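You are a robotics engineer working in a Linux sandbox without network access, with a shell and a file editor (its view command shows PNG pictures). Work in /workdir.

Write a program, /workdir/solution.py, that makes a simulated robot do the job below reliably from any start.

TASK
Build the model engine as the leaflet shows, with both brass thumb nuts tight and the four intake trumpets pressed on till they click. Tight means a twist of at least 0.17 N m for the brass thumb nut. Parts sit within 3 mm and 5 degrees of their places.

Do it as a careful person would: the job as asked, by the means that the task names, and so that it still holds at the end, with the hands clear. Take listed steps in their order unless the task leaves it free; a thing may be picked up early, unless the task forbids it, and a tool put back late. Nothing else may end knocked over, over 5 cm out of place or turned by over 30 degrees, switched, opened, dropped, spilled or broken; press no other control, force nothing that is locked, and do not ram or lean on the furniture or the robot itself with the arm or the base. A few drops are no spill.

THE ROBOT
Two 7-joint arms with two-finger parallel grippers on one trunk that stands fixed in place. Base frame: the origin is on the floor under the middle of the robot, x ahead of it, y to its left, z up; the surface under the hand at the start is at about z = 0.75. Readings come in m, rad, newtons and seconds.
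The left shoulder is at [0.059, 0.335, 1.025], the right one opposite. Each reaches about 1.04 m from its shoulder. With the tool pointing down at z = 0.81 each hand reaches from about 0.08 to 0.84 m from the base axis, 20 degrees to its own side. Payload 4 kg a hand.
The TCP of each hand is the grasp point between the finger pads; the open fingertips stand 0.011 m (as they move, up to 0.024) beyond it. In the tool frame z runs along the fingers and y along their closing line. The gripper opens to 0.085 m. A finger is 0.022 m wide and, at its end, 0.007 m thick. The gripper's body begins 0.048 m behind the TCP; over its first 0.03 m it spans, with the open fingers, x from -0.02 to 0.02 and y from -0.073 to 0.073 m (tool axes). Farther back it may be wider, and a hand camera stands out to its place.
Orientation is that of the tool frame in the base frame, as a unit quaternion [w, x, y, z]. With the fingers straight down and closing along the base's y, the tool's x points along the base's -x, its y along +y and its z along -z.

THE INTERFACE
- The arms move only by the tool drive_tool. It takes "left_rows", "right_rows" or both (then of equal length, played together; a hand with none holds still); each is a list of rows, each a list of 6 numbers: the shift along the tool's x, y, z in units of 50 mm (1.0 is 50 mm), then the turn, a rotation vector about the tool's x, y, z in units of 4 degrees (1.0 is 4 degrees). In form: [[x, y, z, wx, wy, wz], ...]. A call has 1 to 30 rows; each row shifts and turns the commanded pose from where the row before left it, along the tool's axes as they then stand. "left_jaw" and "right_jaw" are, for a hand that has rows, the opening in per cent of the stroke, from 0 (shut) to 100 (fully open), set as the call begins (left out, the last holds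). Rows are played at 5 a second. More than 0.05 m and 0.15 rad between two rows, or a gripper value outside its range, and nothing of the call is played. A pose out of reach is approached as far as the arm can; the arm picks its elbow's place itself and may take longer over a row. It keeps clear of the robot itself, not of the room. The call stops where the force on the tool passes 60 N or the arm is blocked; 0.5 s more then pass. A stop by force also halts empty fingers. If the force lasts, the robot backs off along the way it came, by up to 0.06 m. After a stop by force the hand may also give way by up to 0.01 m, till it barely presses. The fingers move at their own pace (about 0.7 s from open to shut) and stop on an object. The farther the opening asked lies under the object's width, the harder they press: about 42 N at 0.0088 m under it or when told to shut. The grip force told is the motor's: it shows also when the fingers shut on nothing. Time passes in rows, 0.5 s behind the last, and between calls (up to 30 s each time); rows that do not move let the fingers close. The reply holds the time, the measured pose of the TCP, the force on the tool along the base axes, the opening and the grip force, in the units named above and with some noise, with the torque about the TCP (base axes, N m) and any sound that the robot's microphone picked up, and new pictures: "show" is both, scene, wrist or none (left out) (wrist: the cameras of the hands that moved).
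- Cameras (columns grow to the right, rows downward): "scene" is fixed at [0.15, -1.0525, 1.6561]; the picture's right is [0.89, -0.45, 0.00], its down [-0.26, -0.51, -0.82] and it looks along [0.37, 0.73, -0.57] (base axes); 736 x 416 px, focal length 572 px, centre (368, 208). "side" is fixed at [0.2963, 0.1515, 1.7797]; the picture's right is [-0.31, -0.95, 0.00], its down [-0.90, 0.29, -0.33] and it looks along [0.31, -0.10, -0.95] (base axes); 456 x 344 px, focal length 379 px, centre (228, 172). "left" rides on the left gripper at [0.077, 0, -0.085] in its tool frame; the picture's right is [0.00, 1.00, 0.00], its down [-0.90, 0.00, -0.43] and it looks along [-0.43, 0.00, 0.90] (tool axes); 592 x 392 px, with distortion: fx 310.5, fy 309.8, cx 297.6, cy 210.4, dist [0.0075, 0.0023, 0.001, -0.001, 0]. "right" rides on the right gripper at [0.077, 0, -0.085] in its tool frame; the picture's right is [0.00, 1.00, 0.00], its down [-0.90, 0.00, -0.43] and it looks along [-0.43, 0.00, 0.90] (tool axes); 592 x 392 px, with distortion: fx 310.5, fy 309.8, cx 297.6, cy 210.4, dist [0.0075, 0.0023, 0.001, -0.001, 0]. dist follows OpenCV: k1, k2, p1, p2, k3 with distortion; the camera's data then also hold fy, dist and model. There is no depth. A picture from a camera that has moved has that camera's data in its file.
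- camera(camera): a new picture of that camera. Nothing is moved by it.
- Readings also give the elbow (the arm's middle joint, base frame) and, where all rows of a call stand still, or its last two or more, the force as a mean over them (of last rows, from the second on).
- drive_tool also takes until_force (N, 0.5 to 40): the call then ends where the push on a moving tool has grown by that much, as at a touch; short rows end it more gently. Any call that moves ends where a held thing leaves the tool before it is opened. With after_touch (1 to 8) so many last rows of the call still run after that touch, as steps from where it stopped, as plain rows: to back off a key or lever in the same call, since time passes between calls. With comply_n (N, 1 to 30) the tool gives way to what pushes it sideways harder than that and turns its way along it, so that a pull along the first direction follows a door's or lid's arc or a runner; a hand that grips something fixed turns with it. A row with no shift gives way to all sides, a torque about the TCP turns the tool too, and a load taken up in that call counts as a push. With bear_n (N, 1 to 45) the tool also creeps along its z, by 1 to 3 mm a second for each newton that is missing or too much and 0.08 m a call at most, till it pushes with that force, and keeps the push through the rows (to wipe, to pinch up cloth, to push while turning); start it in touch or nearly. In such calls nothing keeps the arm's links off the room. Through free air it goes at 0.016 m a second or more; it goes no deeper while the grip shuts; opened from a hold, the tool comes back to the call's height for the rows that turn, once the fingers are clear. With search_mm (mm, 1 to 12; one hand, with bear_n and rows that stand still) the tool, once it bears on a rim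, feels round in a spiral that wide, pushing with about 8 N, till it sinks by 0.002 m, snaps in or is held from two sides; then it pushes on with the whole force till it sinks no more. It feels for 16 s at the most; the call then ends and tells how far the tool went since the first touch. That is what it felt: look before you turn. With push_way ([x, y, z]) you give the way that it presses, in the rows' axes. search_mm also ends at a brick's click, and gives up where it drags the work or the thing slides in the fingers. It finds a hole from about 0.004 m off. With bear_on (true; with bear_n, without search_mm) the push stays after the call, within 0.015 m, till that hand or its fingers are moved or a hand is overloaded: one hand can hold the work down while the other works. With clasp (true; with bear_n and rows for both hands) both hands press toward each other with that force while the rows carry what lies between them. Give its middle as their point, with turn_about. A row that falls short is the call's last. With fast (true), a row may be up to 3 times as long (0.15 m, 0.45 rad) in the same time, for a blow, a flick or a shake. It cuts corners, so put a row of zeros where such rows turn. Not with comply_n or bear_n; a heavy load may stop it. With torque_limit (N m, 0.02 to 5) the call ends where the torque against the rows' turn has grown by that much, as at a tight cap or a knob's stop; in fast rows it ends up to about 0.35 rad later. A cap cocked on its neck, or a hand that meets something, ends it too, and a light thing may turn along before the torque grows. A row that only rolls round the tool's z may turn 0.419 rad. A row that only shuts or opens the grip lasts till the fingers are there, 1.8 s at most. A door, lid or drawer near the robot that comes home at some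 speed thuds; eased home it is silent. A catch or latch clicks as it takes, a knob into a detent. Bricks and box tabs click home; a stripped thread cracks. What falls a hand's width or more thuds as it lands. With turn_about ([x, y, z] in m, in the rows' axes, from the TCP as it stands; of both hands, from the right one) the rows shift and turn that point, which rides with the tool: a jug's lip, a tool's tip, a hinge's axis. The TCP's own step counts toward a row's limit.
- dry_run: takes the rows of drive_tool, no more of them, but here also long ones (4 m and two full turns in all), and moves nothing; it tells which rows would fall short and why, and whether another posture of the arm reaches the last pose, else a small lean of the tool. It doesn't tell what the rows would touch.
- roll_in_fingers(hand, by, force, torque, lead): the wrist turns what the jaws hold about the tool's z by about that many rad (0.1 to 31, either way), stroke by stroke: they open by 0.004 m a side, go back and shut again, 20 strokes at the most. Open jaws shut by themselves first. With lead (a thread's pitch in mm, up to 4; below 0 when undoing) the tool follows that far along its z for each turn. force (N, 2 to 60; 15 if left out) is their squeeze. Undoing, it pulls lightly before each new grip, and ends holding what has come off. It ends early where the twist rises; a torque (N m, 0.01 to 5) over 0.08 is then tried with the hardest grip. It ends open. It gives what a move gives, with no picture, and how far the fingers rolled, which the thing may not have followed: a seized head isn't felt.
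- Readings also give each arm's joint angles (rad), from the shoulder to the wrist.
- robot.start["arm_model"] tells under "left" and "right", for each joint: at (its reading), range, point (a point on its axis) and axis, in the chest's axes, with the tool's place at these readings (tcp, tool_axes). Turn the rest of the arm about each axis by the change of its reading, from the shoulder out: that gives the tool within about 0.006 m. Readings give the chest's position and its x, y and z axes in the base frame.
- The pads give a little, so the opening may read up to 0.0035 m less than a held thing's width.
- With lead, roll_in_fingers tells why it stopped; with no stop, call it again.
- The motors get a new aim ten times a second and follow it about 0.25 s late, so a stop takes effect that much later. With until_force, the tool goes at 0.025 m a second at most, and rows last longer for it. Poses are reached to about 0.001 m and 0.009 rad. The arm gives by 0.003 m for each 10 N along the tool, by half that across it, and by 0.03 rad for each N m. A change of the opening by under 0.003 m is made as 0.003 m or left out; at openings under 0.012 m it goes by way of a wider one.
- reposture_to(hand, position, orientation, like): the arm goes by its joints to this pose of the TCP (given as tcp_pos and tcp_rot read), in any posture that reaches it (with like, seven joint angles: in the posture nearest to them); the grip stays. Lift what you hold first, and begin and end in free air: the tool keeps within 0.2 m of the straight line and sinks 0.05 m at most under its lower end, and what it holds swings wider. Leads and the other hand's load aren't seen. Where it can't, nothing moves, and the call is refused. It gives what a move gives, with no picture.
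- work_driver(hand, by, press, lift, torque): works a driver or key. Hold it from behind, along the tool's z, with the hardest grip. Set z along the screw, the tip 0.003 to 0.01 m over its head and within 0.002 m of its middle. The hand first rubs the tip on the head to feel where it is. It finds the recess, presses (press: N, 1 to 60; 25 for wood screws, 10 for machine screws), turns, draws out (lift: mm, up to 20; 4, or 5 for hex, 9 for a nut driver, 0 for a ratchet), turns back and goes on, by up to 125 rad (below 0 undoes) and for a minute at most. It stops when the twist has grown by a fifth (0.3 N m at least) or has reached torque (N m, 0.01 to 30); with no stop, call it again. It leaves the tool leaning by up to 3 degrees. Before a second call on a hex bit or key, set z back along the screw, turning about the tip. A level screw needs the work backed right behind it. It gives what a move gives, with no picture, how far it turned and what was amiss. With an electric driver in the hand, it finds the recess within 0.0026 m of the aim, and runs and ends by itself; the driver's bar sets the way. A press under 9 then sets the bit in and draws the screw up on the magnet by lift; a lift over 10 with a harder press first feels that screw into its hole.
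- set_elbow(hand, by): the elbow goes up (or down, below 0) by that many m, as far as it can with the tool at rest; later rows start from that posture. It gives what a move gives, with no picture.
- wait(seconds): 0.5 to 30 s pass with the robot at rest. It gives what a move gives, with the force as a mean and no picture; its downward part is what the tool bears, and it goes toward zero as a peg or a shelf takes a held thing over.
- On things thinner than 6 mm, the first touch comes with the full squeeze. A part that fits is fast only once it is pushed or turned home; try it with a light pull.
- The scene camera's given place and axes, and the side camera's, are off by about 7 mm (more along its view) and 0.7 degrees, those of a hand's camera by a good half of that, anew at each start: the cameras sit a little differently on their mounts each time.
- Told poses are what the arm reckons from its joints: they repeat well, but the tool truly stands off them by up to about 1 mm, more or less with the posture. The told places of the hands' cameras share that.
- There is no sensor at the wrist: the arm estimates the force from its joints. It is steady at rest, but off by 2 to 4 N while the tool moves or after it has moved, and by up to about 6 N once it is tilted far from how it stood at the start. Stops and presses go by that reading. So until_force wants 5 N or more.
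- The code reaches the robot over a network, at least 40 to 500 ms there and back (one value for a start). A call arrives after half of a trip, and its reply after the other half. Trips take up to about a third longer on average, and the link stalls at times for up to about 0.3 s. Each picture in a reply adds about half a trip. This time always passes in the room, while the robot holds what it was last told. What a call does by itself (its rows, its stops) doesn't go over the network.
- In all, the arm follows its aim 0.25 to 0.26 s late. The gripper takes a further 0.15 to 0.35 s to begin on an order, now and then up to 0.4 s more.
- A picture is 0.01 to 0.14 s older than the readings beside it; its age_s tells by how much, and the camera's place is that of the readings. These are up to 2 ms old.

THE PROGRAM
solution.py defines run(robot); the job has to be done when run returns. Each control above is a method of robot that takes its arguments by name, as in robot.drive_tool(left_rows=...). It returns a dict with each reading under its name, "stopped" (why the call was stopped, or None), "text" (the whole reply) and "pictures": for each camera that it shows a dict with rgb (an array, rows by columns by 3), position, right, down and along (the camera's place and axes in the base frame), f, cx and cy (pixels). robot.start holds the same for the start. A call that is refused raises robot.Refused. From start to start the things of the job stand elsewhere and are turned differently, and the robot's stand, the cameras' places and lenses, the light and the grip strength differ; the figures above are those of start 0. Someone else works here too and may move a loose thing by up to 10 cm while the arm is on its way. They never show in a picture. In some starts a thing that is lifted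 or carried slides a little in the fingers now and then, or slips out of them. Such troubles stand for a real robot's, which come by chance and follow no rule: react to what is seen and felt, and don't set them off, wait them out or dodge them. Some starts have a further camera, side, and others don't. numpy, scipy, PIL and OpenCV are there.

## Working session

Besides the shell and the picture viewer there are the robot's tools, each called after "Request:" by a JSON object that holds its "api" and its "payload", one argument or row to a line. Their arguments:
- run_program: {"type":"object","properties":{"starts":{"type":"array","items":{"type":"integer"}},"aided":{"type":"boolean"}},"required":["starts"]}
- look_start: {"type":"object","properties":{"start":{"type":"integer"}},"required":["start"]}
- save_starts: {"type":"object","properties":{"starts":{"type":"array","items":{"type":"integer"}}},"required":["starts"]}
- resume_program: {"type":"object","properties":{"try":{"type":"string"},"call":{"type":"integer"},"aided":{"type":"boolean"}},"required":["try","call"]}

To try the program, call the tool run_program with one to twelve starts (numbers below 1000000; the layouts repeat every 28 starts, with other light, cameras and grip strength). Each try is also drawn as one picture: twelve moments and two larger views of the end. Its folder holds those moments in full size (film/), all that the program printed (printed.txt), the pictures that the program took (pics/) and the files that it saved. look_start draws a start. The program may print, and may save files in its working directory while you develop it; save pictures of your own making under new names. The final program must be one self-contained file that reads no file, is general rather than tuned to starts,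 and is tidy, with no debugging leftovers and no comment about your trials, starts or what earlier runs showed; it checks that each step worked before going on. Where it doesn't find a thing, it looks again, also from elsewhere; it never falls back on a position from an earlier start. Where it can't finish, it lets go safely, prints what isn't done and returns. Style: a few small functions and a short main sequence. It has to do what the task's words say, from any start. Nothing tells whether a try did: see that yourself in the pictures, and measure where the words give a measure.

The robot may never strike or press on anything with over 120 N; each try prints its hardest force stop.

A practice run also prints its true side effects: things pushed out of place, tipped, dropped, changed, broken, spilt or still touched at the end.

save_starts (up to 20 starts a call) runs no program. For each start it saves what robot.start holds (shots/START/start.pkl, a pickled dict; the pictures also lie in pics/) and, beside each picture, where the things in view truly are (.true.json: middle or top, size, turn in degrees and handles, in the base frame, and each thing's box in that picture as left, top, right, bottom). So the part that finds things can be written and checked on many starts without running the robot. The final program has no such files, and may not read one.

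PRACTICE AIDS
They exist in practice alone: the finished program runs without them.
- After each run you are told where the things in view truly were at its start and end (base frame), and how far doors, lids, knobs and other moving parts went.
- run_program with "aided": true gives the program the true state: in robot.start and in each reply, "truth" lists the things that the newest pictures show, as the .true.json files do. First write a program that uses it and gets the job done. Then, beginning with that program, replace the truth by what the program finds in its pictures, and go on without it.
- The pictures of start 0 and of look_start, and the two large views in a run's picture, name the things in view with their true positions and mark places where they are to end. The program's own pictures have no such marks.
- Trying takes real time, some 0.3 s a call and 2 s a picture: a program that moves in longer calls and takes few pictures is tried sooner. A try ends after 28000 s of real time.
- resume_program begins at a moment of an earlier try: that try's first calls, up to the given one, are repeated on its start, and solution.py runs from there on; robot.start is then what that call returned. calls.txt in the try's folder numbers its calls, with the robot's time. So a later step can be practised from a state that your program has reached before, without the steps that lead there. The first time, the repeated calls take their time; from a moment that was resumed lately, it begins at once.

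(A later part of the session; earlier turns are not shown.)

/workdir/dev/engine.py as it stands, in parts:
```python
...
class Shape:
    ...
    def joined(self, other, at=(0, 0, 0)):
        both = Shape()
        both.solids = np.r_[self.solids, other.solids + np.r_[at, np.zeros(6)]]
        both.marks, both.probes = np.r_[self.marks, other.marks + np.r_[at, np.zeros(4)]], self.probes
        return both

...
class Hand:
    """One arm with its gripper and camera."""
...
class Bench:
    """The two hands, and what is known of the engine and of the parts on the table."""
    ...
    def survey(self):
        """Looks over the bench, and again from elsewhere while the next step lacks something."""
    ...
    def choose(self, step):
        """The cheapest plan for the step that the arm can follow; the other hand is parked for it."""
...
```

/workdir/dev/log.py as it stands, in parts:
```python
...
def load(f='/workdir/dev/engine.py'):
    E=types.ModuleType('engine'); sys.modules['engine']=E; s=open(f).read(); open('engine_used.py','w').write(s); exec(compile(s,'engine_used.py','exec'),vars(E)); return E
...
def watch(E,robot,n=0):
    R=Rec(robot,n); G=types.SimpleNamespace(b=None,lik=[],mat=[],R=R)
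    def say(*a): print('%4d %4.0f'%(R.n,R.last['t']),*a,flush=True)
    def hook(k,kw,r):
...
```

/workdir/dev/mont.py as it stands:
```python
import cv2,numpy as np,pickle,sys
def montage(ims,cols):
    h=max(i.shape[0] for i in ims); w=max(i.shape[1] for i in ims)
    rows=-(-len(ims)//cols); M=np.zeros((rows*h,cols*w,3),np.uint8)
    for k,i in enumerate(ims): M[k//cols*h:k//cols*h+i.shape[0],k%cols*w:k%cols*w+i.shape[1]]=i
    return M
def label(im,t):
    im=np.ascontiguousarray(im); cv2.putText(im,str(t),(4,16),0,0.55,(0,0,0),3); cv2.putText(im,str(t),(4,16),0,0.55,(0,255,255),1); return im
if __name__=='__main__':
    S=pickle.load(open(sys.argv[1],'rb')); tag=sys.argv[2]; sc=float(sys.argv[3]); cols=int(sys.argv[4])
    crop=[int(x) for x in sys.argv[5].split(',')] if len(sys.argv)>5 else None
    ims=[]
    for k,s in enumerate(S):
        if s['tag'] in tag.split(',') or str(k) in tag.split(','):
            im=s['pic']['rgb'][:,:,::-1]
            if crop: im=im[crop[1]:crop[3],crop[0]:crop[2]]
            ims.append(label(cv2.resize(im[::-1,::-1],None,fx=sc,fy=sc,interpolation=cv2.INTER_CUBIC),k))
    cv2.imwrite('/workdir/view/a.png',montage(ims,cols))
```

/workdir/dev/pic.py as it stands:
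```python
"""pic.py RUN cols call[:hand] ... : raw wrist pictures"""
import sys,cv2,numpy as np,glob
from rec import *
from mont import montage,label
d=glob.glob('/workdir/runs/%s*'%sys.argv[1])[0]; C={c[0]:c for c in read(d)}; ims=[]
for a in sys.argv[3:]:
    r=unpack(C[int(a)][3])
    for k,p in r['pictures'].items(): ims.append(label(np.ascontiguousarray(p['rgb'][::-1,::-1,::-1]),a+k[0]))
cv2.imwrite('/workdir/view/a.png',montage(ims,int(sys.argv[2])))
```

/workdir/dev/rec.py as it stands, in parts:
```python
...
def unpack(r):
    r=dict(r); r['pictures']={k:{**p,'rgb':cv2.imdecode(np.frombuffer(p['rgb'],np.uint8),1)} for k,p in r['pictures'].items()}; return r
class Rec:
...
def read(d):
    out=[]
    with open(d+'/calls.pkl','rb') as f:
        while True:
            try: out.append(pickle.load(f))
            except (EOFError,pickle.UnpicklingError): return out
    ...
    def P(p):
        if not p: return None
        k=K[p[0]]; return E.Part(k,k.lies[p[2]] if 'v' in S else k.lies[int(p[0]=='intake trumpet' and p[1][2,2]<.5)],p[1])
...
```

```bash
cd /workdir/dev; cat > t_smoke.py <<'EOF'
import sys,os; sys.path.insert(0,'/workdir/dev'); os.makedirs('/tmp/off',exist_ok=True); os.chdir('/tmp/off')
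from log import *
E=load(); C=read('/workdir/runs/'+sys.argv[1]); P=[c for c in C[1:] if len(c[3].get('pictures',{}))==2]
class FR:
    Refused=KeyError
    def __init__(s): s.start=s.last=unpack(C[0][3])
    def dry_run(s,**k): return {'text':'ok'}
    def drive_tool(s,**k):
        if k.get('show')=='wrist': s.last=unpack(P.pop(0)[3]); return s.last
        return {**s.last,'pictures':{}}
G=watch(E,FR()); b=E.Bench(G.R); t=time.time(); b.survey(); print(time.time()-t)
E.Hand.park=lambda h:None
for s in b.todo:
    for k in range(3):
        p=b.choose(s)
        if not p.lie: break
        p.part.pose,p.part.lie=p.goal,p.lie
    b.loose.remove(p.part); b.built=b.built.joined(s.kind.shape,s.seat)
EOF
OMP_NUM_THREADS=1 python t_smoke.py 008_start0
```

```text
   6   17 LOCATE 38s engine [606.7 -100.7 -86.4] {'block': 1, 'cover': 1, ' head': 1, 'shaft': 2, 'umpet': 4, 'liner': 4, 'b nut': 2}
43.871540546417236
   7   17 PLAN crankshaft r cost 8 from [741.1 -78.4 24.2] tilt 20 -> seat tilt 0 0.2s
   8   17 PLAN cylinder block r cost 5 from [448.1 159.2 -0.2] tilt 0 -> seat tilt 0 0.1s
   9   17 PLAN cylinder liner r cost 7 from [508.6 -109.5 -0.2] tilt 20 -> seat tilt 20 0.5s
  10   17 PLAN cylinder liner r cost 8 from [604.6 67.7 -0.1] tilt 10 -> seat tilt 10 0.5s
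  11   17 PLAN cylinder liner l cost 10 from [815.0 186.2 -0.1] tilt 20 -> seat tilt 20 0.2s
  12   17 PLAN cylinder liner l cost 10 from [834.1 236.2 -0.0] tilt 20 -> seat tilt 20 0.1s
  13   17 PLAN cylinder head r cost 6 from [613.0 -304.4 -0.7] tilt 0 -> seat tilt 0 0.1s
  14   17 PLAN camshaft r cost 7 from [754.2 -394.6 6.1] tilt 10 -> seat tilt 10 0.1s
  15   17 PLAN cam cover l cost 8 from [715.3 134.4 0.1] tilt 20 -> seat tilt 20 0.1s
  16   17 PLAN thumb nut r cost 7 from [448.6 -211.8 -0.1] tilt 0 -> seat tilt 0 0.4s
  17   17 PLAN thumb nut r cost 9 from [724.9 -217.6 -0.3] tilt 0 -> seat tilt 0 0.3s
  18   17 PLAN intake trumpet r cost 22 from [497.7 22.9 9.0] tilt 35 -> stage0 [400.0 -60.0] tilt 52 0.4s
  19   17 PLAN intake trumpet r cost 4 from [400.0 -60.0 0.0] tilt 0 -> seat tilt 0 0.2s
  20   17 PLAN intake trumpet r cost 36 from [666.7 -266.6 8.8] tilt 10 -> stage1 [460.0 -21.0] tilt 10 0.3s
  21   17 PLAN intake trumpet l cost 22 from [460.0 -21.0 9.2] tilt 45 -> stage0 [500.0 100.0] tilt 43 0.3s
  22   17 PLAN intake trumpet r cost 5 from [500.0 100.0 0.0] tilt 0 -> seat tilt 0 0.1s
  23   17 PLAN intake trumpet r cost 37 from [704.2 -306.4 8.9] tilt 20 -> stage1 [460.0 -21.0] tilt 20 0.2s
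  24   17 PLAN intake trumpet l cost 22 from [460.0 -21.0 9.2] tilt 45 -> stage0 [500.0 100.0] tilt 43 0.2s
  25   17 PLAN intake trumpet r cost 5 from [500.0 100.0 0.0] tilt 0 -> seat tilt 0 0.1s
  26   17 PLAN intake trumpet r cost 38 from [773.3 -316.1 8.9] tilt 20 -> stage1 [460.0 -21.0] tilt 20 0.1s
  27   17 PLAN intake trumpet l cost 23 from [460.0 -21.0 9.2] tilt 45 -> stage0 [500.0 100.0] tilt 43 0.2s
  28   17 PLAN intake trumpet r cost 6 from [500.0 100.0 0.0] tilt 0 -> seat tilt 0 0.1s
```

Request:
{"api": "run_program", "payload": {
  "starts": [1,2,3,4],
  "aided": true
}}

```text
start 1: the program ran to its end; ended at 651 s after 188 calls; force stops 0; side effects: none; picture: runs/015_start1/film.png
truly, at the start (base frame, m): engine crankcase middle [0.595, 0.12, 0.82], turned -90.0 degrees; crankshaft middle [0.746, 0.11, 0.775], turned -82.0 degrees; cylinder block middle [0.554, 0.391, 0.77], turned 159.0 degrees; cylinder liner middle [0.769, 0.399, 0.764], turned 56.0 degrees; cylinder liner middle [0.738, 0.246, 0.764], turned -88.0 degrees; cylinder liner middle [0.599, 0.299, 0.764], turned -89.0 degrees; cylinder liner middle [0.422, 0.084, 0.764], turned 61.0 degrees; cylinder head middle [0.514, -0.098, 0.767], turned -89.0 degrees; camshaft middle [0.481, 0.194, 0.757], turned 151.0 degrees; cam cover middle [0.686, 0.324, 0.762], turned -95.0 degrees; brass thumb nut middle [0.673, -0.005, 0.757], turned 169.0 degrees; brass thumb nut middle [0.719, -0.05, 0.757], turned -6.0 degrees; intake trumpet middle [0.711, -0.137, 0.76], turned -84.0 degrees; intake trumpet middle [0.816, -0.164, 0.76], turned 159.0 degrees; intake trumpet middle [0.584, -0.037, 0.76], turned 5.0 degrees; intake trumpet middle [0.74, -0.192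, 0.76], turned 90.0 degrees
truly, at the end (base frame, m): engine crankcase middle [0.595, 0.12, 0.82], turned -90.0 degrees; crankshaft middle [0.595, 0.12, 0.789], turned -90.0 degrees; cylinder block middle [0.595, 0.12, 0.814], turned 90.0 degrees; cylinder liner middle [0.769, 0.399, 0.764], turned 56.0 degrees; cylinder liner middle [0.738, 0.246, 0.764], turned -88.0 degrees; cylinder liner middle [0.595, 0.162, 0.82], turned -105.0 degrees; cylinder liner middle [0.595, 0.134, 0.82], turned 75.0 degrees; cylinder head middle [0.514, -0.098, 0.767], turned -89.0 degrees; camshaft middle [0.481, 0.194, 0.757], turned 151.0 degrees; cam cover middle [0.686, 0.324, 0.762], turned -95.0 degrees; brass thumb nut middle [0.673, -0.005, 0.757], turned 169.0 degrees; brass thumb nut middle [0.719, -0.05, 0.757], turned -6.0 degrees; intake trumpet middle [0.711, -0.137, 0.76], turned -84.0 degrees; intake trumpet middle [0.816, -0.164, 0.76], turned 159.0 degrees; intake trumpet middle [0.584, -0.037, 0.76], turned 5.0 degrees; intake trumpet middle [0.74, -0.192, 0.76], turned 90.0 degrees
iner r cost 11 from [568.3 -313.3 0.0] tilt 20 -> seat tilt 20 0.9s
 123  376   spot 28/28 m 28 [1.7 2.0 0.0 0.0 -0.0 0.0]
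 127  382    !! take the fingers did not find the cylinder liner [] [28.8]
Trouble: the fingers did not find the cylinder liner
 136  403 LOCATE 27s engine [595.1 120.6 -90.1] {'cover': 1, ' head': 1, 'shaft': 1, 'umpet': 4, 'liner': 2, 'b nut': 2}
 138  433 PLAN cylinder liner r cost 7 from [663.8 -382.8 -0.0] tilt 20 -> seat tilt 20 0.7s
 139  438    !! spot the cylinder liner is not where it was [16.3 16.3] [8.5]
 139  438    !! take the cylinder liner is not where it was [16.3 16.3] [8.5]
Trouble: the cylinder liner is not where it was
 148  457 LOCATE 26s engine [595.1 120.4 -90.1] {'cover': 1, ' head': 1, 'shaft': 1, 'umpet': 4, 'liner': 1, 'b nut': 2}
 150  485 PLAN cylinder liner r cost 7 from [663.8 -382.5 0.0] tilt 20 -> seat tilt 20 0.2s
 151  490    !! spot the cylinder liner is not where it was [19.5 19.5] [10.1]
 151  490    !! take the cylinder liner is not where it was [19.5 19.5] [10.1]
Trouble: the cylinder liner is not where it was
 160  508 LOCATE 27s engine [595.1 120.6 -90.0] {'cover': 1, ' head': 1, 'shaft': 1, 'umpet': 4, 'liner': 1, 'b nut': 2}
 162  537 PLAN cylinder liner r cost 7 from [663.9 -382.9 -0.0] tilt 20 -> seat tilt 20 0.2s
 163  542    !! spot the cylinder liner is not where it was [17.2 17.2] [8.9]
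 163  542    !! take the cylinder liner is not where it was [17.2 17.2] [8.9]
Trouble: the cylinder liner is not where it was
 172  563 LOCATE 24s engine [594.9 120.7 -90.3] {'cover': 1, ' head': 1, 'shaft': 1, 'umpet': 4, 'liner': 1, 'b nut': 2}
 174  591 PLAN cylinder liner r cost 7 from [664.2 -382.8 -0.0] tilt 20 -> seat tilt 20 0.2s
 175  596    !! spot the cylinder liner is not where it was [15.8 15.8] [8.2]
 175  596    !! take the cylinder liner is not where it was [15.8 15.8] [8.2]
Trouble: the cylinder liner is not where it was
 184  613 LOCATE 27s engine [595.2 120.4 -90.1] {'cover': 1, ' head': 1, 'shaft': 1, 'umpet': 4, 'liner': 1, 'b nut': 2}
 186  642 PLAN cylinder liner r cost 7 from [662.3 -383.0 0.0] tilt 20 -> seat tilt 20 0.2s
 187  648    !! spot the cylinder liner is not where it was [7.2 7.2] [3.8]
 187  648    !! take the cylinder liner is not where it was [7.2 7.2] [3.8]
Trouble: the cylinder liner is not where it was
Not done: cylinder liner, cylinder liner, cylinder head, camshaft, cam cover, thumb nut, thumb nut, intake trumpet, intake trumpet, intake trumpet, intake trumpet

start 2: the program crashed; ended at 1048 s after 308 calls; force stops 0; side effects: none; picture: runs/015_start2/film.png
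truly, at the start (base frame, m): engine crankcase middle [0.474, 0.011, 0.82], turned -124.0 degrees; crankshaft middle [0.724, 0.003, 0.775], turned -98.0 degrees; cylinder block middle [0.633, 0.32, 0.77], turned 178.0 degrees; cylinder liner middle [0.528, 0.24, 0.764], turned 142.0 degrees; cylinder liner middle [0.47, 0.205, 0.764], turned -16.0 degrees; cylinder liner middle [0.818, 0.281, 0.764], turned 30.0 degrees; cylinder liner middle [0.57, 0.151, 0.764], turned 82.0 degrees; cylinder head middle [0.582, -0.205, 0.767], turned -86.0 degrees; camshaft middle [0.687, 0.009, 0.769], turned -98.0 degrees; cam cover middle [0.67, 0.237, 0.762], turned 168.0 degrees; brass thumb nut middle [0.505, -0.152, 0.757], turned -102.0 degrees; brass thumb nut middle [0.37, -0.15, 0.757], turned -129.0 degrees; intake trumpet middle [0.68, -0.252, 0.76], turned 162.0 degrees; intake trumpet middle [0.694, -0.127, 0.76], turned -51.0 degrees; intake trumpet middle [0.719, -0.315, 0.76], turned 81.0 degrees; intake trumpet middle [0.621, 0.073, 0.76], turned -20.0 degrees
truly, at the end (base frame, m): engine crankcase middle [0.474, 0.011, 0.82], turned -124.0 degrees; crankshaft middle [0.474, 0.011, 0.789], turned -124.0 degrees; cylinder block middle [0.473, 0.011, 0.814], turned 56.0 degrees; cylinder liner middle [0.482, 0.023, 0.82], turned 118.0 degrees; cylinder liner middle [0.497, 0.046, 0.82], turned -36.0 degrees; cylinder liner middle [0.45, -0.023, 0.82], turned -34.0 degrees; cylinder liner middle [0.466, 0.0, 0.82], turned 83.0 degrees; cylinder head middle [0.465, 0.017, 0.85], turned -124.0 degrees; camshaft middle [0.474, 0.012, 0.864], turned -124.0 degrees; cam cover middle [0.473, 0.011, 0.866], turned 56.0 degrees; brass thumb nut middle [0.427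, -0.039, 0.885], turned -107.0 degrees; brass thumb nut middle [0.52, 0.062, 0.885], turned -157.0 degrees; intake trumpet middle [0.68, -0.252, 0.76], turned 162.0 degrees; intake trumpet middle [0.361, 0.102, 0.771], turned -180.0 degrees; intake trumpet middle [0.719, -0.315, 0.76], turned 81.0 degrees; intake trumpet middle [0.473, 0.062, 0.875], turned 12.0 degrees
one | right hand out of reach, approached as far as the arm can: row 14 (row 14: the arm would meet the robot's body; short by 0.016 m and 0.017 rad) / stops so far: 1
 297  998    !! choose the right hand did not get where it was sent [] [1.5]
Trouble: the right hand did not get where it was sent
 298  999    TEXT: None | stops so far: 1
Trouble: the left hand did not get where it was sent
 299 1000    TEXT: None | stops so far: 1
 300 1001    TEXT: None | stops so far: 1
 301 1004    TEXT: None | right hand out of reach, approached as far as the arm can: row 12 (row 12: joint 6, 7 at its end (1 is at the shoulder); short by 0.013 m and 0.07 rad) / stops so far: 1
 302 1006    TEXT: None | stops so far: 1
 303 1008    TEXT: None | stops so far: 1
 304 1010    TEXT: None | right hand out of reach, approached as far as the arm can: row 1 (row 1: the arm would meet the robot's body; short by 0.036 m and 0.07 rad) / stops so far: 1
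 305 1012    TEXT: None | right hand out of reach, approached as far as the arm can: row 5 (row 5: joint 6, 7 at its end (1 is at the shoulder); short by 0.009 m and 0.0 rad) / stops so far: 1
 306 1015    TEXT: None | stops so far: 1
 306 1015 LOCATE 27s engine [475.4 9.7 -124.0] {'umpet': 3}
 307 1045    TEXT: None | right hand out of reach, approached as far as the arm can: row 12 (row 12: the arm would meet the robot's body; short by 0.04 m and 0.035 rad) / stops so far: 1
 307 1045    !! choose the right hand did not get where it was sent [] [4.0]
Trouble: the right hand did not get where it was sent
 308 1048    TEXT: None | stops so far: 1
Traceback (most recent call last):
  File "solution.py", line 4, in run
    E=load(); G=watch(E,robot); E.run(G.R)
                                ~~~~~^^^^^
  File "engine_used.py", line 1287, in run
    hand.park()
    ~~~~~~~~~^^
  File "engine_used.py", line 825, in park
    self.travel(self.rest)
    ~~~~~~~~~~~^^^^^^^^^^^
  File "engine_used.py", line 821, in travel
    self.go(self.high(self.pose), self.high(pose), pose, **options)
    ~~~~~~~^^^^^^^^^^^^^^^^^^^^^^^^^^^^^^^^^^^^^^^^^^^^^^^^^^^^^^^^
  File "engine_used.py", line 818, in go
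    raise Trouble(f"the {self.name} hand did not get where it was sent")
engine.Trouble: the left hand did not get where it was sent

start 3: the program ran to its end; ended at 545 s after 250 calls; force stops 0; side effects: eng rest tipped; eng rest was pushed out of place; eng crank is still touched; picture: runs/015_start3/film.png
truly, at the start (base frame, m): engine crankcase middle [0.595, 0.07, 0.82], turned -90.0 degrees; crankshaft middle [0.742, -0.039, 0.773], turned -94.0 degrees; cylinder block middle [0.588, 0.31, 0.77], turned -85.0 degrees; cylinder liner middle [0.46, 0.231, 0.764], turned -41.0 degrees; cylinder liner middle [0.684, 0.294, 0.764], turned 137.0 degrees; cylinder liner middle [0.436, 0.157, 0.764], turned 114.0 degrees; cylinder liner middle [0.583, -0.076, 0.764], turned 180.0 degrees; cylinder head middle [0.564, -0.194, 0.767], turned -90.0 degrees; camshaft middle [0.508, 0.076, 0.757], turned 69.0 degrees; cam cover middle [0.76, 0.293, 0.762], turned -93.0 degrees; brass thumb nut middle [0.455, -0.09, 0.757], turned 167.0 degrees; brass thumb nut middle [0.636, -0.253, 0.757], turned 67.0 degrees; intake trumpet middle [0.635, -0.069, 0.771], turned -90.0 degrees; intake trumpet middle [0.424, 0.093, 0.76], turned 139.0 degrees; intake trumpet middle [0.646, -0.16, 0.76], turned 48.0 degrees; intake trumpet middle [0.711, -0.167, 0.76], turned 13.0 degrees
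truly, at the end (base frame, m): engine crankcase middle [0.595, 0.071, 0.82], turned -90.0 degrees; crankshaft middle [0.336, 0.46, 1.02], turned -120.0 degrees; cylinder block middle [0.588, 0.31, 0.77], turned -85.0 degrees; cylinder liner middle [0.46, 0.231, 0.764], turned -41.0 degrees; cylinder liner middle [0.684, 0.294, 0.764], turned 137.0 degrees; cylinder liner middle [0.436, 0.157, 0.764], turned 114.0 degrees; cylinder liner middle [0.583, -0.076, 0.764], turned 180.0 degrees; cylinder head middle [0.564, -0.194, 0.767], turned -90.0 degrees; camshaft middle [0.508, 0.076, 0.757], turned 69.0 degrees; cam cover middle [0.76, 0.293, 0.762], turned -93.0 degrees; brass thumb nut middle [0.455, -0.09, 0.757], turned 167.0 degrees; brass thumb nut middle [0.636, -0.253, 0.757], turned 67.0 degrees; intake trumpet middle [0.635, -0.069, 0.771], turned -90.0 degrees; intake trumpet middle [0.409, 0.108, 0.76], turned 138.0 degrees; intake trumpet middle [0.646, -0.16, 0.76], turned 48.0 degrees; intake trumpet middle [0.711, -0.167, 0.76], turned 13.0 degrees
171  339   eng 72 [0.1 -0.0 -0.0 0.0]
 176  345   lower left 3.3 [1.2 0.8 54.1] F [0.2 -2.3 3.8] 
 179  348   held 49/25/22 [0.3 0.1 -1.4 0.1 -5.0 -0.1] w 23.6
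 179  348   eng 75 [-0.1 0.0 -0.1 0.1]
 181  351   lower left 4.3 [0.4 1.5 55.0] F [0.6 -1.2 3.2] 
 184  354   held 52/22/20 [0.3 0.0 -1.1 -0.1 -4.7 0.1] w 23.6
 184  354   eng 73 [-0.1 -0.1 -0.1 -0.1]
 189  360   lower left 9.4 [-0.3 0.2 60.2] F [-1.4 -0.1 1.5] STOP
 190  362   lower left 9.3 [-0.5 0.2 60.1] F [-1.3 -0.2 2.0] STOP
 192  364   held 56/54/16 [0.1 -0.2 -0.3 -0.0 -1.5 0.0] w 23.6
 192  364   eng 75 [0.1 0.0 0.2 0.0]
 197  369   lower left 11.0 [-1.6 0.9 61.7] F [1.0 1.1 1.6] STOP
 198  371   lower left 10.8 [-2.0 0.4 61.5] F [-1.0 1.7 1.4] STOP
 200  373   held 58/55/16 [0.1 -0.0 -0.2 -0.1 -0.7 0.0] w 23.6
 200  373   eng 74 [-0.1 0.0 0.0 0.0]
 205  378   lower left 11.5 [0.9 0.8 62.3] F [-1.8 0.4 -0.2] STOP
 206  380   lower left 11.2 [0.6 1.0 62.0] F [-2.6 0.9 -0.1] STOP
 207  380    !! feed the crankshaft does not go into its seat [] [52.2]
Trouble: the crankshaft does not go into its seat
 216  400 LOCATE 24s engine [595.0 72.0 -90.0] {'block': 1, 'cover': 1, ' head': 1, 'shaft': 1, 'umpet': 4, 'liner': 4, 'b nut': 2}
 218  426 PLAN crankshaft l cost 23 held -> stage0 [360.0 -80.0] tilt 27 0.2s
 219  432   held 53/54/22 [-0.3 0.1 0.3 0.2 -0.2 -0.1] w 23.6
 221  435   lower left 6.4 [152.6 -234.8 17.7] F [-1.3 0.3 -1.5] STOP
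Trouble: the crankshaft met something as it was put down
 230  456 LOCATE 22s engine [595.1 71.8 -90.0] {'block': 1, 'cover': 1, ' head': 1, 'shaft': 1, 'umpet': 4, 'liner': 4, 'b nut': 2}
 232  481 PLAN crankshaft l cost 23 held -> stage0 [360.0 -80.0] tilt 27 0.2s
 233  486   held 51/38/17 [0.3 0.0 -1.2 -0.0 -4.6 0.0] w 23.6
 235  489   lower left 7.8 [151.8 -235.2 19.3] F [-1.2 0.6 0.6] STOP
Trouble: the crankshaft met something as it was put down
 244  508 LOCATE 22s engine [595.0 71.9 -90.0] {'block': 1, 'cover': 1, ' head': 1, 'shaft': 1, 'umpet': 4, 'liner': 4, 'b nut': 2}
 246  532 PLAN crankshaft l cost 23 held -> stage0 [360.0 -80.0] tilt 31 0.2s
 247  538   held 51/28/15 [0.5 -0.0 -1.4 -0.3 -5.3 0.1] w 23.6
 249  541   lower left 8.7 [152.2 -234.2 20.1] F [-1.1 0.9 -1.7] STOP
Trouble: the crankshaft met something as it was put down
Not done: crankshaft, cylinder block, cylinder liner, cylinder liner, cylinder liner, cylinder liner, cylinder head, camshaft, cam cover, thumb nut, thumb nut, intake trumpet, intake trumpet, intake trumpet, intake trumpet

start 4: the program ran to its end; ended at 420 s after 127 calls; force stops 0; side effects: none; picture: runs/015_start4/film.png
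truly, at the start (base frame, m): engine crankcase middle [0.595, 0.02, 0.82], turned -90.0 degrees; crankshaft middle [0.747, 0.014, 0.775], turned -88.0 degrees; cylinder block middle [0.476, 0.217, 0.77], turned -149.0 degrees; cylinder liner middle [0.543, 0.353, 0.764], turned -98.0 degrees; cylinder liner middle [0.484, -0.003, 0.764], turned -175.0 degrees; cylinder liner middle [0.784, 0.369, 0.764], turned 103.0 degrees; cylinder liner middle [0.762, 0.155, 0.764], turned 2.0 degrees; cylinder head middle [0.48, -0.226, 0.767], turned 176.0 degrees; camshaft middle [0.714, -0.109, 0.757], turned -179.0 degrees; cam cover middle [0.706, 0.23, 0.762], turned -84.0 degrees; brass thumb nut middle [0.814, -0.307, 0.757], turned 58.0 degrees; brass thumb nut middle [0.715, -0.213, 0.757], turned 47.0 degrees; intake trumpet middle [0.585, -0.132, 0.76], turned 132.0 degrees; intake trumpet middle [0.425, 0.023, 0.76], turned 39.0 degrees; intake trumpet middle [0.701, -0.312, 0.76], turned -100.0 degrees; intake trumpet middle [0.65, -0.157, 0.76], turned -3.0 degrees
truly, at the end (base frame, m): engine crankcase middle [0.595, 0.02, 0.82], turned -90.0 degrees; crankshaft middle [0.595, 0.02, 0.789], turned -90.0 degrees; cylinder block middle [0.595, 0.021, 0.814], turned -90.0 degrees; cylinder liner middle [0.484, -0.003, 0.764], turned -175.0 degrees; cylinder liner middle [0.784, 0.369, 0.764], turned 103.0 degrees; cylinder liner middle [0.762, 0.155, 0.764], turned 2.0 degrees; cylinder head middle [0.48, -0.226, 0.767], turned 176.0 degrees; camshaft middle [0.714, -0.109, 0.757], turned -179.0 degrees; cam cover middle [0.706, 0.23, 0.762], turned -84.0 degrees; brass thumb nut middle [0.814, -0.307, 0.757], turned 58.0 degrees; brass thumb nut middle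 [0.715, -0.213, 0.757], turned 47.0 degrees; intake trumpet middle [0.585, -0.132, 0.76], turned 132.0 degrees; intake trumpet middle [0.425, 0.023, 0.76], turned 39.0 degrees; intake trumpet middle [0.701, -0.312, 0.76], turned -100.0 degrees; intake trumpet middle [0.65, -0.157, 0.76], turned -3.0 degrees; racing seat middle [0.52, 0.48, 0.766], turned -90.0 degrees
7 -480.0 0.0] tilt 20 -> seat tilt 20 0.6s
  66  141    !! spot the cylinder liner is not where it was [1.4 1.4] [0.7]
  66  141    !! take the cylinder liner is not where it was [1.4 1.4] [0.7]
Trouble: the cylinder liner is not where it was
  75  160 LOCATE 27s engine [595.3 20.8 -89.9] {'cover': 1, ' head': 1, 'shaft': 1, 'umpet': 4, 'liner': 3, 'b nut': 2}
  77  190 PLAN cylinder liner r cost 8 from [659.5 -480.6 0.0] tilt 20 -> seat tilt 20 0.6s
  78  197    !! spot the cylinder liner is not where it was [0.3 0.3] [0.2]
  78  197    !! take the cylinder liner is not where it was [0.3 0.3] [0.2]
Trouble: the cylinder liner is not where it was
  87  217 LOCATE 27s engine [593.5 20.6 -91.3] {'cover': 1, ' head': 1, 'shaft': 1, 'umpet': 4, 'liner': 3, 'b nut': 2}
  89  248 PLAN cylinder liner r cost 8 from [663.4 -479.7 -0.0] tilt 20 -> seat tilt 20 0.5s
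  90  254    !! spot the cylinder liner is not where it was [0.3 0.3] [0.2]
  90  254    !! take the cylinder liner is not where it was [0.3 0.3] [0.2]
Trouble: the cylinder liner is not where it was
  99  274 LOCATE 24s engine [594.0 20.7 -91.3] {'cover': 1, ' head': 1, 'shaft': 1, 'umpet': 4, 'liner': 3, 'b nut': 2}
 101  301 PLAN cylinder liner r cost 7 from [663.7 -480.3 -0.0] tilt 20 -> seat tilt 20 0.4s
 102  306    !! spot the cylinder liner is not where it was [18.9 18.9] [9.7]
 102  306    !! take the cylinder liner is not where it was [18.9 18.9] [9.7]
Trouble: the cylinder liner is not where it was
 111  324 LOCATE 28s engine [593.8 20.5 -91.2] {'cover': 1, ' head': 1, 'shaft': 1, 'umpet': 4, 'liner': 3, 'b nut': 2}
 113  355 PLAN cylinder liner r cost 7 from [663.6 -479.9 -0.0] tilt 20 -> seat tilt 20 0.4s
 114  361    !! spot the cylinder liner is not where it was [18.0 18.0] [9.4]
 114  361    !! take the cylinder liner is not where it was [18.0 18.0] [9.4]
Trouble: the cylinder liner is not where it was
 123  379 LOCATE 27s engine [595.5 20.8 -89.9] {'cover': 1, ' head': 1, 'shaft': 1, 'umpet': 4, 'liner': 3, 'b nut': 2}
 125  409 PLAN cylinder liner r cost 8 from [659.2 -480.4 -0.0] tilt 20 -> seat tilt 20 0.5s
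 126  416    !! spot the cylinder liner is not where it was [-0.7 -0.7] [-0.4]
 126  416    !! take the cylinder liner is not where it was [-0.7 -0.7] [-0.4]
Trouble: the cylinder liner is not where it was
Not done: cylinder liner, cylinder liner, cylinder liner, cylinder head, camshaft, cam cover, thumb nut, thumb nut, intake trumpet, intake trumpet, intake trumpet, intake trumpet
```

```bash
cd /workdir/runs; sed -i "s/def say(\*a): print('%4d %4.0f'%(R.n,R.last\['t'\]),\*a,flush=True)/LOG=open('log.txt','w')\n    def say(*a): print('%4d %4.0f'%(R.n,R.last['t']),*a,flush=True,file=LOG)\n    E.print=lambda *a:say('PRINT',*a)/" ../dev/log.py; head -62 015_start1/printed.txt | cut -c1-150; echo; head -40 015_start3/printed.txt | cut -c1-170
```

```text
   9   24 LOCATE 37s engine [595.1 120.5 -89.9] {'block': 1, 'cover': 1, ' head': 1, 'shaft': 2, 'umpet': 4, 'liner': 2, 'b nut': 2}
  11   57 PLAN crankshaft l cost 9 from [745.3 110.6 23.9] tilt 20 -> seat tilt 0 0.2s
  12   62   spot 59/59 m 99 [-0.0 0.6 1.4 -0.0 -0.5 -0.1]
  16   68   took w 23.7
  17   70   held 57/46/24 [0.1 0.0 0.5 -0.0 0.2 -0.1] w 23.7
  17   70   eng 79 [-0.3 0.1 0.2 0.0]
  18   75   lower left -0.2 [-0.4 0.0 63.5] F [-1.2 -2.2 -0.6] 
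  19   76   held 55/44/25 [0.0 -0.0 0.0 -0.0 -0.0 -0.0] w 23.7
  19   76   eng 78 [0.1 0.1 0.2 0.0]
  22   79   lower left 0.2 [0.3 -0.3 49.4] F [-0.5 -0.6 -1.5] 
  24   82   eng 82 [0.4 -0.1 -0.2 -0.0]
  24   82   SEATED crankshaft 52/52/27 [-0.7 -0.1 -1.2 -0.0 0.5 -0.4]
  25   82 PLAN cylinder block l cost 4 from [553.9 391.0 0.2] tilt 0 -> seat tilt 0 0.1s
  26   86    !! spot the cylinder block is not where it was [-4.5 -4.5] [-2.6]
  26   86    !! take the cylinder block is not where it was [-4.5 -4.5] [-2.6]
Trouble: the cylinder block is not where it was
  35  104 LOCATE 28s engine [595.0 120.4 -89.9] {'block': 1, 'cover': 1, ' head': 1, 'shaft': 1, 'umpet': 4, 'liner': 2, 'b nut': 2}
  37  136 PLAN cylinder block l cost 4 from [468.6 401.4 0.2] tilt 0 -> seat tilt 0 0.1s
  38  142   spot 79/79 m 79 [-0.6 -0.2 0.0 0.0 0.0 -0.1]
  42  148   took w 35.8
  43  151   held 75/50/38 [-0.2 -0.0 -0.5 -0.2 -0.1 -0.1] w 35.8
  43  151   eng 51 [0.1 -0.0 -0.1 0.0]
  46  154   lower left -0.4 [0.2 0.5 143.6] F [0.7 -1.4 -0.6] 
  47  155   held 79/69/42 [0.1 0.0 -0.1 -0.0 0.1 -0.1] w 35.8
  47  155   eng 53 [0.0 0.0 -0.1 0.0]
  52  164   lower left 3.5 [-0.0 0.3 44.2] F [0.9 0.3 5.4] 
  55  168   eng 72 [-0.3 -0.1 0.1 0.1]
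  55  168   SEATED cylinder block 79/79/79 [-0.2 0.3 0.7 -0.2 0.1 -0.2]
  56  168 PLAN cylinder liner l cost 7 from [598.7 298.9 0.1] tilt 10 -> seat tilt 10 0.4s
  57  171   spot 65/65 m 35 [0.6 0.1 -0.0 -0.0 0.0 0.0]
  61  176   took w 24.0
  62  179   held 46/9/-8 [-0.3 -0.1 -1.1 0.0 0.1 -0.0] w 23.0
  62  179   eng 79 [-0.0 -0.1 -0.3 -0.1]
  65  184   lower left -0.1 [-42.3 -0.0 89.5] F [0.5 -1.3 -0.4] 
  66  185   held 70/23/16 [-0.2 -0.1 0.1 0.1 -0.2 -0.0] w 23.0
  66  185   eng 76 [0.1 0.2 0.2 0.0]
  71  190   lower left -1.1 [-41.9 0.2 67.7] F [-0.1 -0.2 -1.3] 
  73  193   eng 78 [0.2 0.1 0.0 -0.1]
  73  193   SEATED cylinder liner 78/79/25 [-0.0 0.2 0.1 -0.3 0.3 0.0]
  75  197 PLAN cylinder liner r cost 8 from [663.9 -382.9 -0.0] tilt 20 -> seat tilt 20 0.2s
  76  200    !! spot the cylinder liner is not where it was [19.4 19.4] [10.1]
  76  200    !! take the cylinder liner is not where it was [19.4 19.4] [10.1]
Trouble: the cylinder liner is not where it was
  85  218 LOCATE 27s engine [595.1 120.7 -90.1] {'cover': 1, ' head': 1, 'shaft': 1, 'umpet': 4, 'liner': 1, 'b nut': 2}
  87  248 PLAN cylinder liner r cost 8 from [664.1 -382.4 -0.0] tilt 20 -> seat tilt 20 0.2s
  88  253    !! spot the cylinder liner is not where it was [15.2 15.2] [7.9]
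  88  253    !! take the cylinder liner is not where it was [15.2 15.2] [7.9]
Trouble: the cylinder liner is not where it was
  97  272 LOCATE 23s engine [595.3 120.4 -90.2] {'cover': 1, ' head': 1, 'shaft': 1, 'umpet': 4, 'b nut': 2}
 103  308 LOCATE 44s engine [595.3 120.3 -90.2] {'cover': 1, ' head': 1, 'shaft': 1, 'umpet': 4, 'liner': 2, 'b nut': 2}
 105  342 PLAN cylinder liner l cost 7 from [422.2 83.9 -0.0] tilt 10 -> seat tilt 10 1.0s
 106  345   spot 69/69 m 55 [0.7 0.3 0.0 0.0 0.0 0.0]
 110  351   took w 24.0
 111  354   held 58/27/2 [-0.0 0.1 0.3 -0.3 0.1 0.0] w 24.0
 111  354   eng 80 [-0.1 -0.5 -0.1 0.3]
 113  358   lower left 0.4 [-13.8 0.2 90.1] F [-0.6 -1.8 1.4] 
 114  359   held 75/26/12 [0.0 0.0 -0.1 -0.2 -0.0 0.0] w 24.0
 114  359   eng 75 [0.0 0.2 0.2 0.0]
 118  363   lower left 0.3 [-14.3 1.0 67.2] F [-1.7 -1.5 0.3] 
 120  366   eng 78 [-0.1 0.1 0.2 -0.1]
 120  366   SEATED cylinder liner 78/77/28 [0.2 -0.1 0.3 -0.0 0.3 -0.0]
 122  370 PLAN cylinder liner r cost 11 from [568.3 -313.3 0.0] tilt 20 -> seat tilt 20 0.9s

   8   15 LOCATE 38s engine [595.2 70.6 -90.1] {'block': 1, 'cover': 1, ' head': 1, 'shaft': 2, 'umpet': 4, 'liner': 4, 'b nut': 2}
  10   48 PLAN crankshaft r cost 10 from [740.9 -37.9 23.5] tilt 20 -> seat tilt 0 0.2s
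  11   53   spot 60/60 m 68 [-0.9 1.8 -0.2 0.0 1.0 1.6]
  16   60   took w 23.6
  17   63   held 59/60/9 [0.0 0.1 0.4 -0.0 0.4 0.2] w 23.6
  17   63   eng 50 [-1.4 0.5 -0.1 0.1]
  19   69   lower left 1.9 [-0.4 1.7 65.7] F [1.6 1.1 -1.0] 
  20   70   held 60/60/13 [0.0 -0.1 -0.0 -0.0 0.0 -0.0] w 23.6
  20   70   eng 57 [1.2 -0.2 -0.1 -0.0]
  23   73   lower left 3.5 [1.6 1.1 52.5] F [1.4 -2.0 4.9] 
  26   77   held 19/26/18 [0.2 0.2 0.1 0.0 -1.3 0.3] w 23.6
  26   77   eng 54 [-0.2 0.1 -0.2 0.0]
  31   82   lower left 5.5 [-0.6 1.4 54.6] F [-0.4 -3.9 3.7] 
  32   83   lower left 3.9 [-0.4 2.6 53.0] F [-1.4 -5.9 10.0] 
  35   87   held 61/25/18 [-0.5 -0.1 -1.1 0.0 5.4 -0.4] w 23.6
  35   87   eng 56 [0.1 -0.1 -0.1 0.0]
  40   92   lower left 4.9 [0.1 2.4 53.9] F [-0.6 -3.0 3.2] 
  43   96   held 65/27/14 [-0.4 -0.1 -1.5 -0.0 5.7 -0.1] w 23.6
  43   96   eng 54 [-0.1 0.1 0.2 0.0]
  46  100   lower left 3.4 [0.6 0.1 52.5] F [-0.1 -0.4 1.0] 
  49  103   held 29/31/25 [0.1 0.1 -0.1 0.3 0.4 0.4] w 23.6
  49  103   eng 51 [-0.1 0.0 -0.0 -0.0]
  54  108   lower left 7.6 [-1.2 2.3 56.7] F [-0.4 -6.3 5.3] 
  55  109   lower left 4.1 [-0.7 3.4 53.1] F [-0.2 -6.2 10.8] 
  58  112   held 29/34/22 [0.4 -0.1 0.5 0.1 0.9 0.2] w 23.6
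  58  112   eng 52 [-0.6 -0.1 -0.0 0.0]
  63  118   lower left 2.9 [1.7 1.2 52.0] F [-1.2 -1.7 2.1] 
  65  121    !! feed the crankshaft does not go into its seat [] [68.4]
Trouble: the crankshaft does not go into its seat
  74  140 LOCATE 25s engine [595.2 71.3 -90.0] {'block': 1, 'cover': 1, ' head': 1, 'shaft': 1, 'umpet': 4, 'liner': 4, 'b nut': 2}
  76  168 PLAN crankshaft r cost 23 held -> stage0 [360.0 -80.0] tilt 17 0.2s
  77  172   held 35/26/16 [0.2 0.1 0.1 -0.2 1.2 -0.2] w 23.6
  79  176   lower left 5.3 [151.0 -234.3 16.5] F [-1.6 1.3 -1.9] STOP
  83  183 PLAN crankshaft l cost 8 from [360.0 -80.0 13.5] tilt 10 -> seat tilt 0 0.1s
  84  187   spot 32/32 m 60 [1.9 1.1 3.7 0.0 0.4 0.5]
  90  195   took w 23.6
  91  198   held 40/31/21 [0.2 0.0 -1.0 0.0 0.0 0.0] w 23.6
  91  198   eng 79 [-0.4 -0.5 -0.2 0.0]
  92  203   lower left 0.9 [0.1 1.1 64.7] F [-0.7 0.2 -1.9] 
  93  205   held 39/38/25 [-0.0 0.0 -0.0 -0.0 -0.1 -0.0] w 23.6
```

```bash
cd /workdir/runs; grep -v "eng \|held " 015_start2/printed.txt | cut -c1-200 | head -120
```

```text
   8   14 LOCATE 39s engine [474.2 10.8 -124.1] {'block': 1, 'cover': 1, ' head': 1, 'shaft': 2, 'umpet': 4, 'liner': 4, 'b nut': 2}
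  10   47 PLAN crankshaft l cost 13 from [725.0 2.5 23.9] tilt 20 -> seat tilt 0 0.3s
  11   51   spot 54/54 m 94 [0.4 -1.9 1.9 -0.0 -0.1 -0.0]
  16   58   took w 23.5
  20   67   lower left 0.8 [-0.1 0.8 64.5] F [-0.9 -1.1 -1.7] 
  26   72   lower left 0.0 [0.4 -1.1 50.3] F [1.0 -0.6 -2.4] 
  28   75   SEATED crankshaft 52/53/28 [0.2 -0.0 1.2 -0.0 -0.4 -0.1]
  29   75 PLAN cylinder block l cost 7 from [632.8 319.7 0.5] tilt 0 -> seat tilt 0 0.1s
  30   81    !! spot the cylinder block is not where it was [12.0 12.0] [8.8]
  30   81    !! take the cylinder block is not where it was [12.0 12.0] [8.8]
Trouble: the cylinder block is not where it was
  39   99 LOCATE 30s engine [474.4 11.0 -124.1] {'block': 1, 'cover': 1, ' head': 1, 'shaft': 1, 'umpet': 4, 'liner': 4, 'b nut': 2}
  41  132 PLAN cylinder block l cost 4 from [573.7 312.3 0.4] tilt 0 -> seat tilt 0 0.1s
  42  139   spot 78/78 m 78 [0.3 0.4 -0.1 -0.0 0.0 -0.1]
  46  144   took w 35.9
  51  153   lower left -0.3 [0.0 -0.6 143.7] F [-0.1 -0.3 -2.9] 
  56  161   lower left 4.8 [0.7 -0.2 45.5] F [-4.3 -0.3 9.3] 
  59  164   SEATED cylinder block 77/77/77 [0.3 0.1 1.7 -0.1 -0.9 0.0]
  60  164 PLAN cylinder liner l cost 7 from [469.9 204.9 -0.1] tilt 20 -> seat tilt 20 0.6s
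  61  168   spot 61/61 m 53 [0.3 -0.2 0.1 -0.0 -0.0 -0.0]
  65  173   took w 23.1
  68  179   lower left 0.2 [-41.8 0.4 89.9] F [-0.1 0.0 -0.9] 
  71  183   lower left 0.1 [-42.2 -0.5 69.3] F [-0.3 -0.7 0.0] 
  74  186   SEATED cylinder liner 85/85/30 [0.0 0.3 0.4 -0.2 0.2 0.0]
  75  186 PLAN cylinder liner l cost 7 from [527.7 239.9 0.0] tilt 20 -> seat tilt 20 0.6s
  76  191   spot 71/71 m 64 [-0.3 -0.3 -0.0 0.0 -0.0 0.0]
  80  196   took w 23.5
  83  203   lower left -0.2 [-14.4 0.3 89.5] F [1.0 0.7 -0.7] 
  85  206   lower left -0.7 [-14.5 0.3 67.9] F [-0.2 -0.4 -0.2] 
  87  208   SEATED cylinder liner 0/75/74 [0.3 -0.3 4.8 0.5 0.7 -0.0]
  88  208 PLAN cylinder liner l cost 7 from [569.7 151.4 -0.3] tilt 20 -> seat tilt 20 0.6s
  89  213   spot 64/64 m 64 [-0.3 -0.1 0.3 0.0 0.0 -0.0]
  93  218   took w 23.5
  96  225   lower left -0.4 [13.7 0.3 89.3] F [1.1 0.5 -1.3] 
 102  231   lower left 0.4 [14.4 -0.5 69.3] F [0.9 0.3 -1.4] 
 104  233   SEATED cylinder liner 85/32/12 [0.0 0.0 -0.1 -0.1 0.2 -0.0]
 105  233 PLAN cylinder liner l cost 8 from [817.6 281.0 0.0] tilt 20 -> seat tilt 20 0.2s
 106  240   spot 74/74 m 74 [-0.3 -0.6 -0.0 0.0 0.0 -0.0]
 110  245   took w 23.9
 113  254   lower left -0.4 [41.6 -0.2 89.3] F [-0.1 0.2 -1.2] 
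 116  257   lower left -0.1 [41.9 -0.3 70.5] F [-1.0 -0.8 -1.8] 
 118  260   SEATED cylinder liner 0/72/69 [-0.0 -0.1 0.1 -0.0 -0.1 0.0]
 120  263 PLAN cylinder head r cost 6 from [593.0 -205.7 -0.3] tilt 0 -> seat tilt 0 0.1s
 121  267   spot 57/57 m 57 [-0.1 -0.3 0.3 -0.0 0.0 0.0]
 125  272   took w 56.7
 128  278   lower left 0.0 [-0.1 0.6 144.1] F [1.3 1.1 -0.9] 
 134  285   lower left 3.3 [-0.2 0.5 84.1] F [0.2 -0.6 9.0] 
 137  288   SEATED cylinder head 51/50/50 [0.2 0.3 0.7 0.4 0.2 -0.0]
 139  293 PLAN camshaft l cost 6 from [684.4 8.3 18.1] tilt 20 -> seat tilt 0 0.2s
 140  297   spot 28/28 m 88 [0.4 1.2 1.7 0.0 0.1 -0.0]
 144  302   took w 10.7
 147  308   lower left 0.4 [0.6 0.6 126.1] F [0.7 0.0 0.2] 
 153  314   lower left 4.0 [-0.3 0.6 114.0] F [-1.7 2.3 7.4] 
 156  317   SEATED camshaft 27/28/11 [-0.6 -0.2 1.8 -0.0 -0.6 -0.1]
 157  317 PLAN cam cover l cost 7 from [670.8 237.7 -0.5] tilt 0 -> seat tilt 0 0.1s
 158  322   spot 71/71 m 71 [1.2 1.5 0.5 -0.0 -0.0 0.2]
 162  328   took w 34.0
 165  335   lower left 0.7 [0.2 0.5 144.7] F [-0.2 0.1 -1.6] 
 169  340   lower left 2.4 [0.9 0.2 103.1] F [-0.6 -0.8 3.5] 
 172  343   SEATED cam cover 75/75/75 [-0.1 -0.0 -0.1 -0.0 0.5 0.1]
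 174  347 PLAN thumb nut r cost 6 from [370.9 -150.1 -0.1] tilt 0 -> seat tilt 0 0.3s
 175  350   spot 69/69 m 69 [-0.7 -0.7 -0.0 0.0 -0.0 -0.0]
 179  355   took w 24.8
 182  360   lower left -0.1 [-67.7 10.0 143.9] F [0.7 0.7 0.3] 
 188  366   lower left 2.7 [-68.4 10.2 133.8] F [-0.2 -0.6 6.5] 
 196  437    TEXT: None | fingers rolled: 16.057 / strokes: 6
 197  497    TEXT: None | fingers rolled: 12.392 / strokes: 5
 198  560    TEXT: the twist at the wrist rose to the torque asked for | fingers rolled: 9.652 / strokes: 6 / stopped: the twist at the wrist rose to the torque asked for
 200  563   SEATED thumb nut 68/66/19 [-0.2 0.0 -0.7 0.1 -0.0 0.0]
 201  563 PLAN thumb nut r cost 6 from [505.5 -152.2 -0.2] tilt 0 -> seat tilt 0 0.2s
 202  567   spot 70/70 m 70 [-0.7 -0.2 -0.0 0.0 0.0 -0.0]
 206  573   took w 25.2
 208  577   lower left 0.1 [67.4 -10.0 144.1] F [1.4 0.0 0.2] 
 214  582   lower left 2.9 [67.9 -10.3 134.0] F [-0.8 0.6 5.8] 
 219  654    TEXT: None | fingers rolled: 16.581 / strokes: 6
 220  715    TEXT: None | fingers rolled: 12.566 / strokes: 5
 221  770    TEXT: the twist at the wrist rose to the torque asked for | fingers rolled: 8.762 / strokes: 5 / stopped: the twist at the wrist rose to the torque asked for
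 223  772   SEATED thumb nut 66/65/25 [-0.0 -0.2 -0.0 -0.1 -0.0 0.0]
 224  772 PLAN intake trumpet r cost 23 from [740.8 -318.7 9.2] tilt 45 -> stage0 [360.0 80.0] tilt 42 0.6s
 226  783   spot 28/74/74 m 63 [1.9 -0.1 44.1 -178.3 0.0 7.8]
 228  788 PLAN intake trumpet l cost 23 from [628.5 92.4 8.7] tilt 35 -> stage0 [360.0 80.0] tilt 52 0.6s
 229  792   spot 74/32/74 m 74 [-0.1 -0.3 -0.1 -0.3 -0.0 0.0]
 233  799   took w 14.1
 236  807   lower left 2.2 [7.3 -133.2 0.5] F [-0.5 -2.6 1.0] STOP
 239  809 PLAN intake trumpet l cost 4 from [360.0 80.0 0.0] tilt 0 -> seat tilt 0 0.4s
 240  813   spot 69/69/69 m 39 [-0.8 0.8 0.0 0.0 -0.0 -180.0]
 241  813 PLAN intake trumpet l cost 4 from [360.8 80.8 0.0] tilt 0 -> seat tilt 0 0.4s
 242  816   spot 69/68/69 m 43 [-0.2 -0.0 0.0 0.0 0.0 0.0]
 246  822   took w 20.8
 249  826   lower left -0.6 [-41.8 -29.0 131.1] F [0.8 -0.7 -0.7] 
 252  830   lower left 2.9 [-41.5 -28.1 105.6] F [-1.0 -1.2 5.5] 
 254  832    TEXT: None | heard: snap
 257  836   SEATED intake trumpet 58/62/60 [-0.2 0.2 -0.5 0.1 0.3 -0.0]
 259  840 PLAN intake trumpet r cost 24 from [710.9 -114.1 8.8] tilt 58 -> stage0 [360.0 100.0] tilt 30 0.4s
 260  844   spot 69/47/69 m 69 [0.1 -0.6 1.4 -0.6 0.0 0.0]
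 264  850   took w 21.6
 267  858   lower left 1.6 [-9.7 -142.9 -0.9] F [0.0 -0.4 3.2] 
 270  868    TEXT: None | right hand out of reach, approached as far as the arm can: row 28 (row 28: joint 6, 7 at its end (1 is at the shoulder); short by 0.013 m and 0.087 rad)
 271  868    TEXT: None | right hand out of reach, approached as far as the arm can: row 1 (row 1: joint 6, 7 at its end (1 is at the shoulder); short by 0.018 m and 0.122 rad)
 271  868    !! choose the right hand did not get where it was sent [] [69.5]
Trouble: the right hand did not get where it was sent
 274  872    TEXT: None | right hand out of reach, approached as far as the arm can: row 1 (row 1: joint 6, 7 at its end (1 is at the shoulder); short by 0.016 m and 0.105 rad)
 275  874    TEXT: None | right hand out of reach, approached as far as the arm can: row 4 (row 4: the arm would meet the robot's body; short by 0.032 m and 0.0 rad)
 276  876    TEXT: None | right hand out of reach, approached as far as the arm can: row 3 (row 3: joint 6, 7 at its end (1 is at the shoulder); short by 0.025 m and 0.0 rad)
 277  878    TEXT: None | right hand out of reach, approached as far as the arm can: row 1 (row 1: joint 6, 7 at its end (1 is at the shoulder); short by 0.039 m and 0.07 rad)
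 278  879    TEXT: None | right hand out of reach, approached as far as the arm can: row 1 (row 1: joint 6, 7 at its end (1 is at the shoulder); short by 0.04 m and 0.0 rad)
 279  881 LOCATE 22s engine None {}
 283  909    TEXT: None | right hand out of reach, approached as far as the arm can: row 1 (row 1: the arm would meet the robot's body; short by 0.027 m and 0.052 rad)
 285  913 LOCATE 47s engine [472.5 10.2 -123.6] {'umpet': 1}
 286  947    TEXT: None | right hand out of reach, approached as far as the arm can: row 19 (row 19: the arm would meet the robot's body; short by 0.014 m and 0.07 rad)
 286  947    !! choose the right hand did not get where it was sent [] [5.9]
Trouble: the right hand did not get where it was sent
Trouble: the left hand did not get where it was sent
 290  956    TEXT: None | right hand out of reach, approached as far as the arm can: row 21 (row 21: joint 6, 7 at its end (1 is at the shoulder); short by 0.007 m and 0.052 rad)
 293  962    TEXT: None | right hand out of reach, approached as far as the arm can: row 2 (row 2: the arm would meet the robot's body; short by 0.033 m and 0.0 rad)
 294  964    TEXT: stopped in row 4 (right hand): the arm was blocked; the commanded pose is now the measured one | stops so far: 1
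 295  966    TEXT: None | right hand out of reach, approached as far as the arm can: row 6 (row 6: joint 6, 7 at its end (1 is at the shoulder); short by 0.011 m and 0.0 rad) / stops so far: 1
 296  968    TEXT: None | stops so far: 1
 296  968 LOCATE 27s engine [474.4 10.5 -123.8] {'umpet': 3}
 297  998    TEXT: None | right hand out of reach, approached as far as the arm can: row 14 (row 14: the arm would meet the robot's body; short by 0.016 m and 0.017 rad) / stops so far: 1
```

```bash
cd /workdir/dev; python pic.py 015_start3 3 11 17 20 26 35 77
```

```text
(no output)
```

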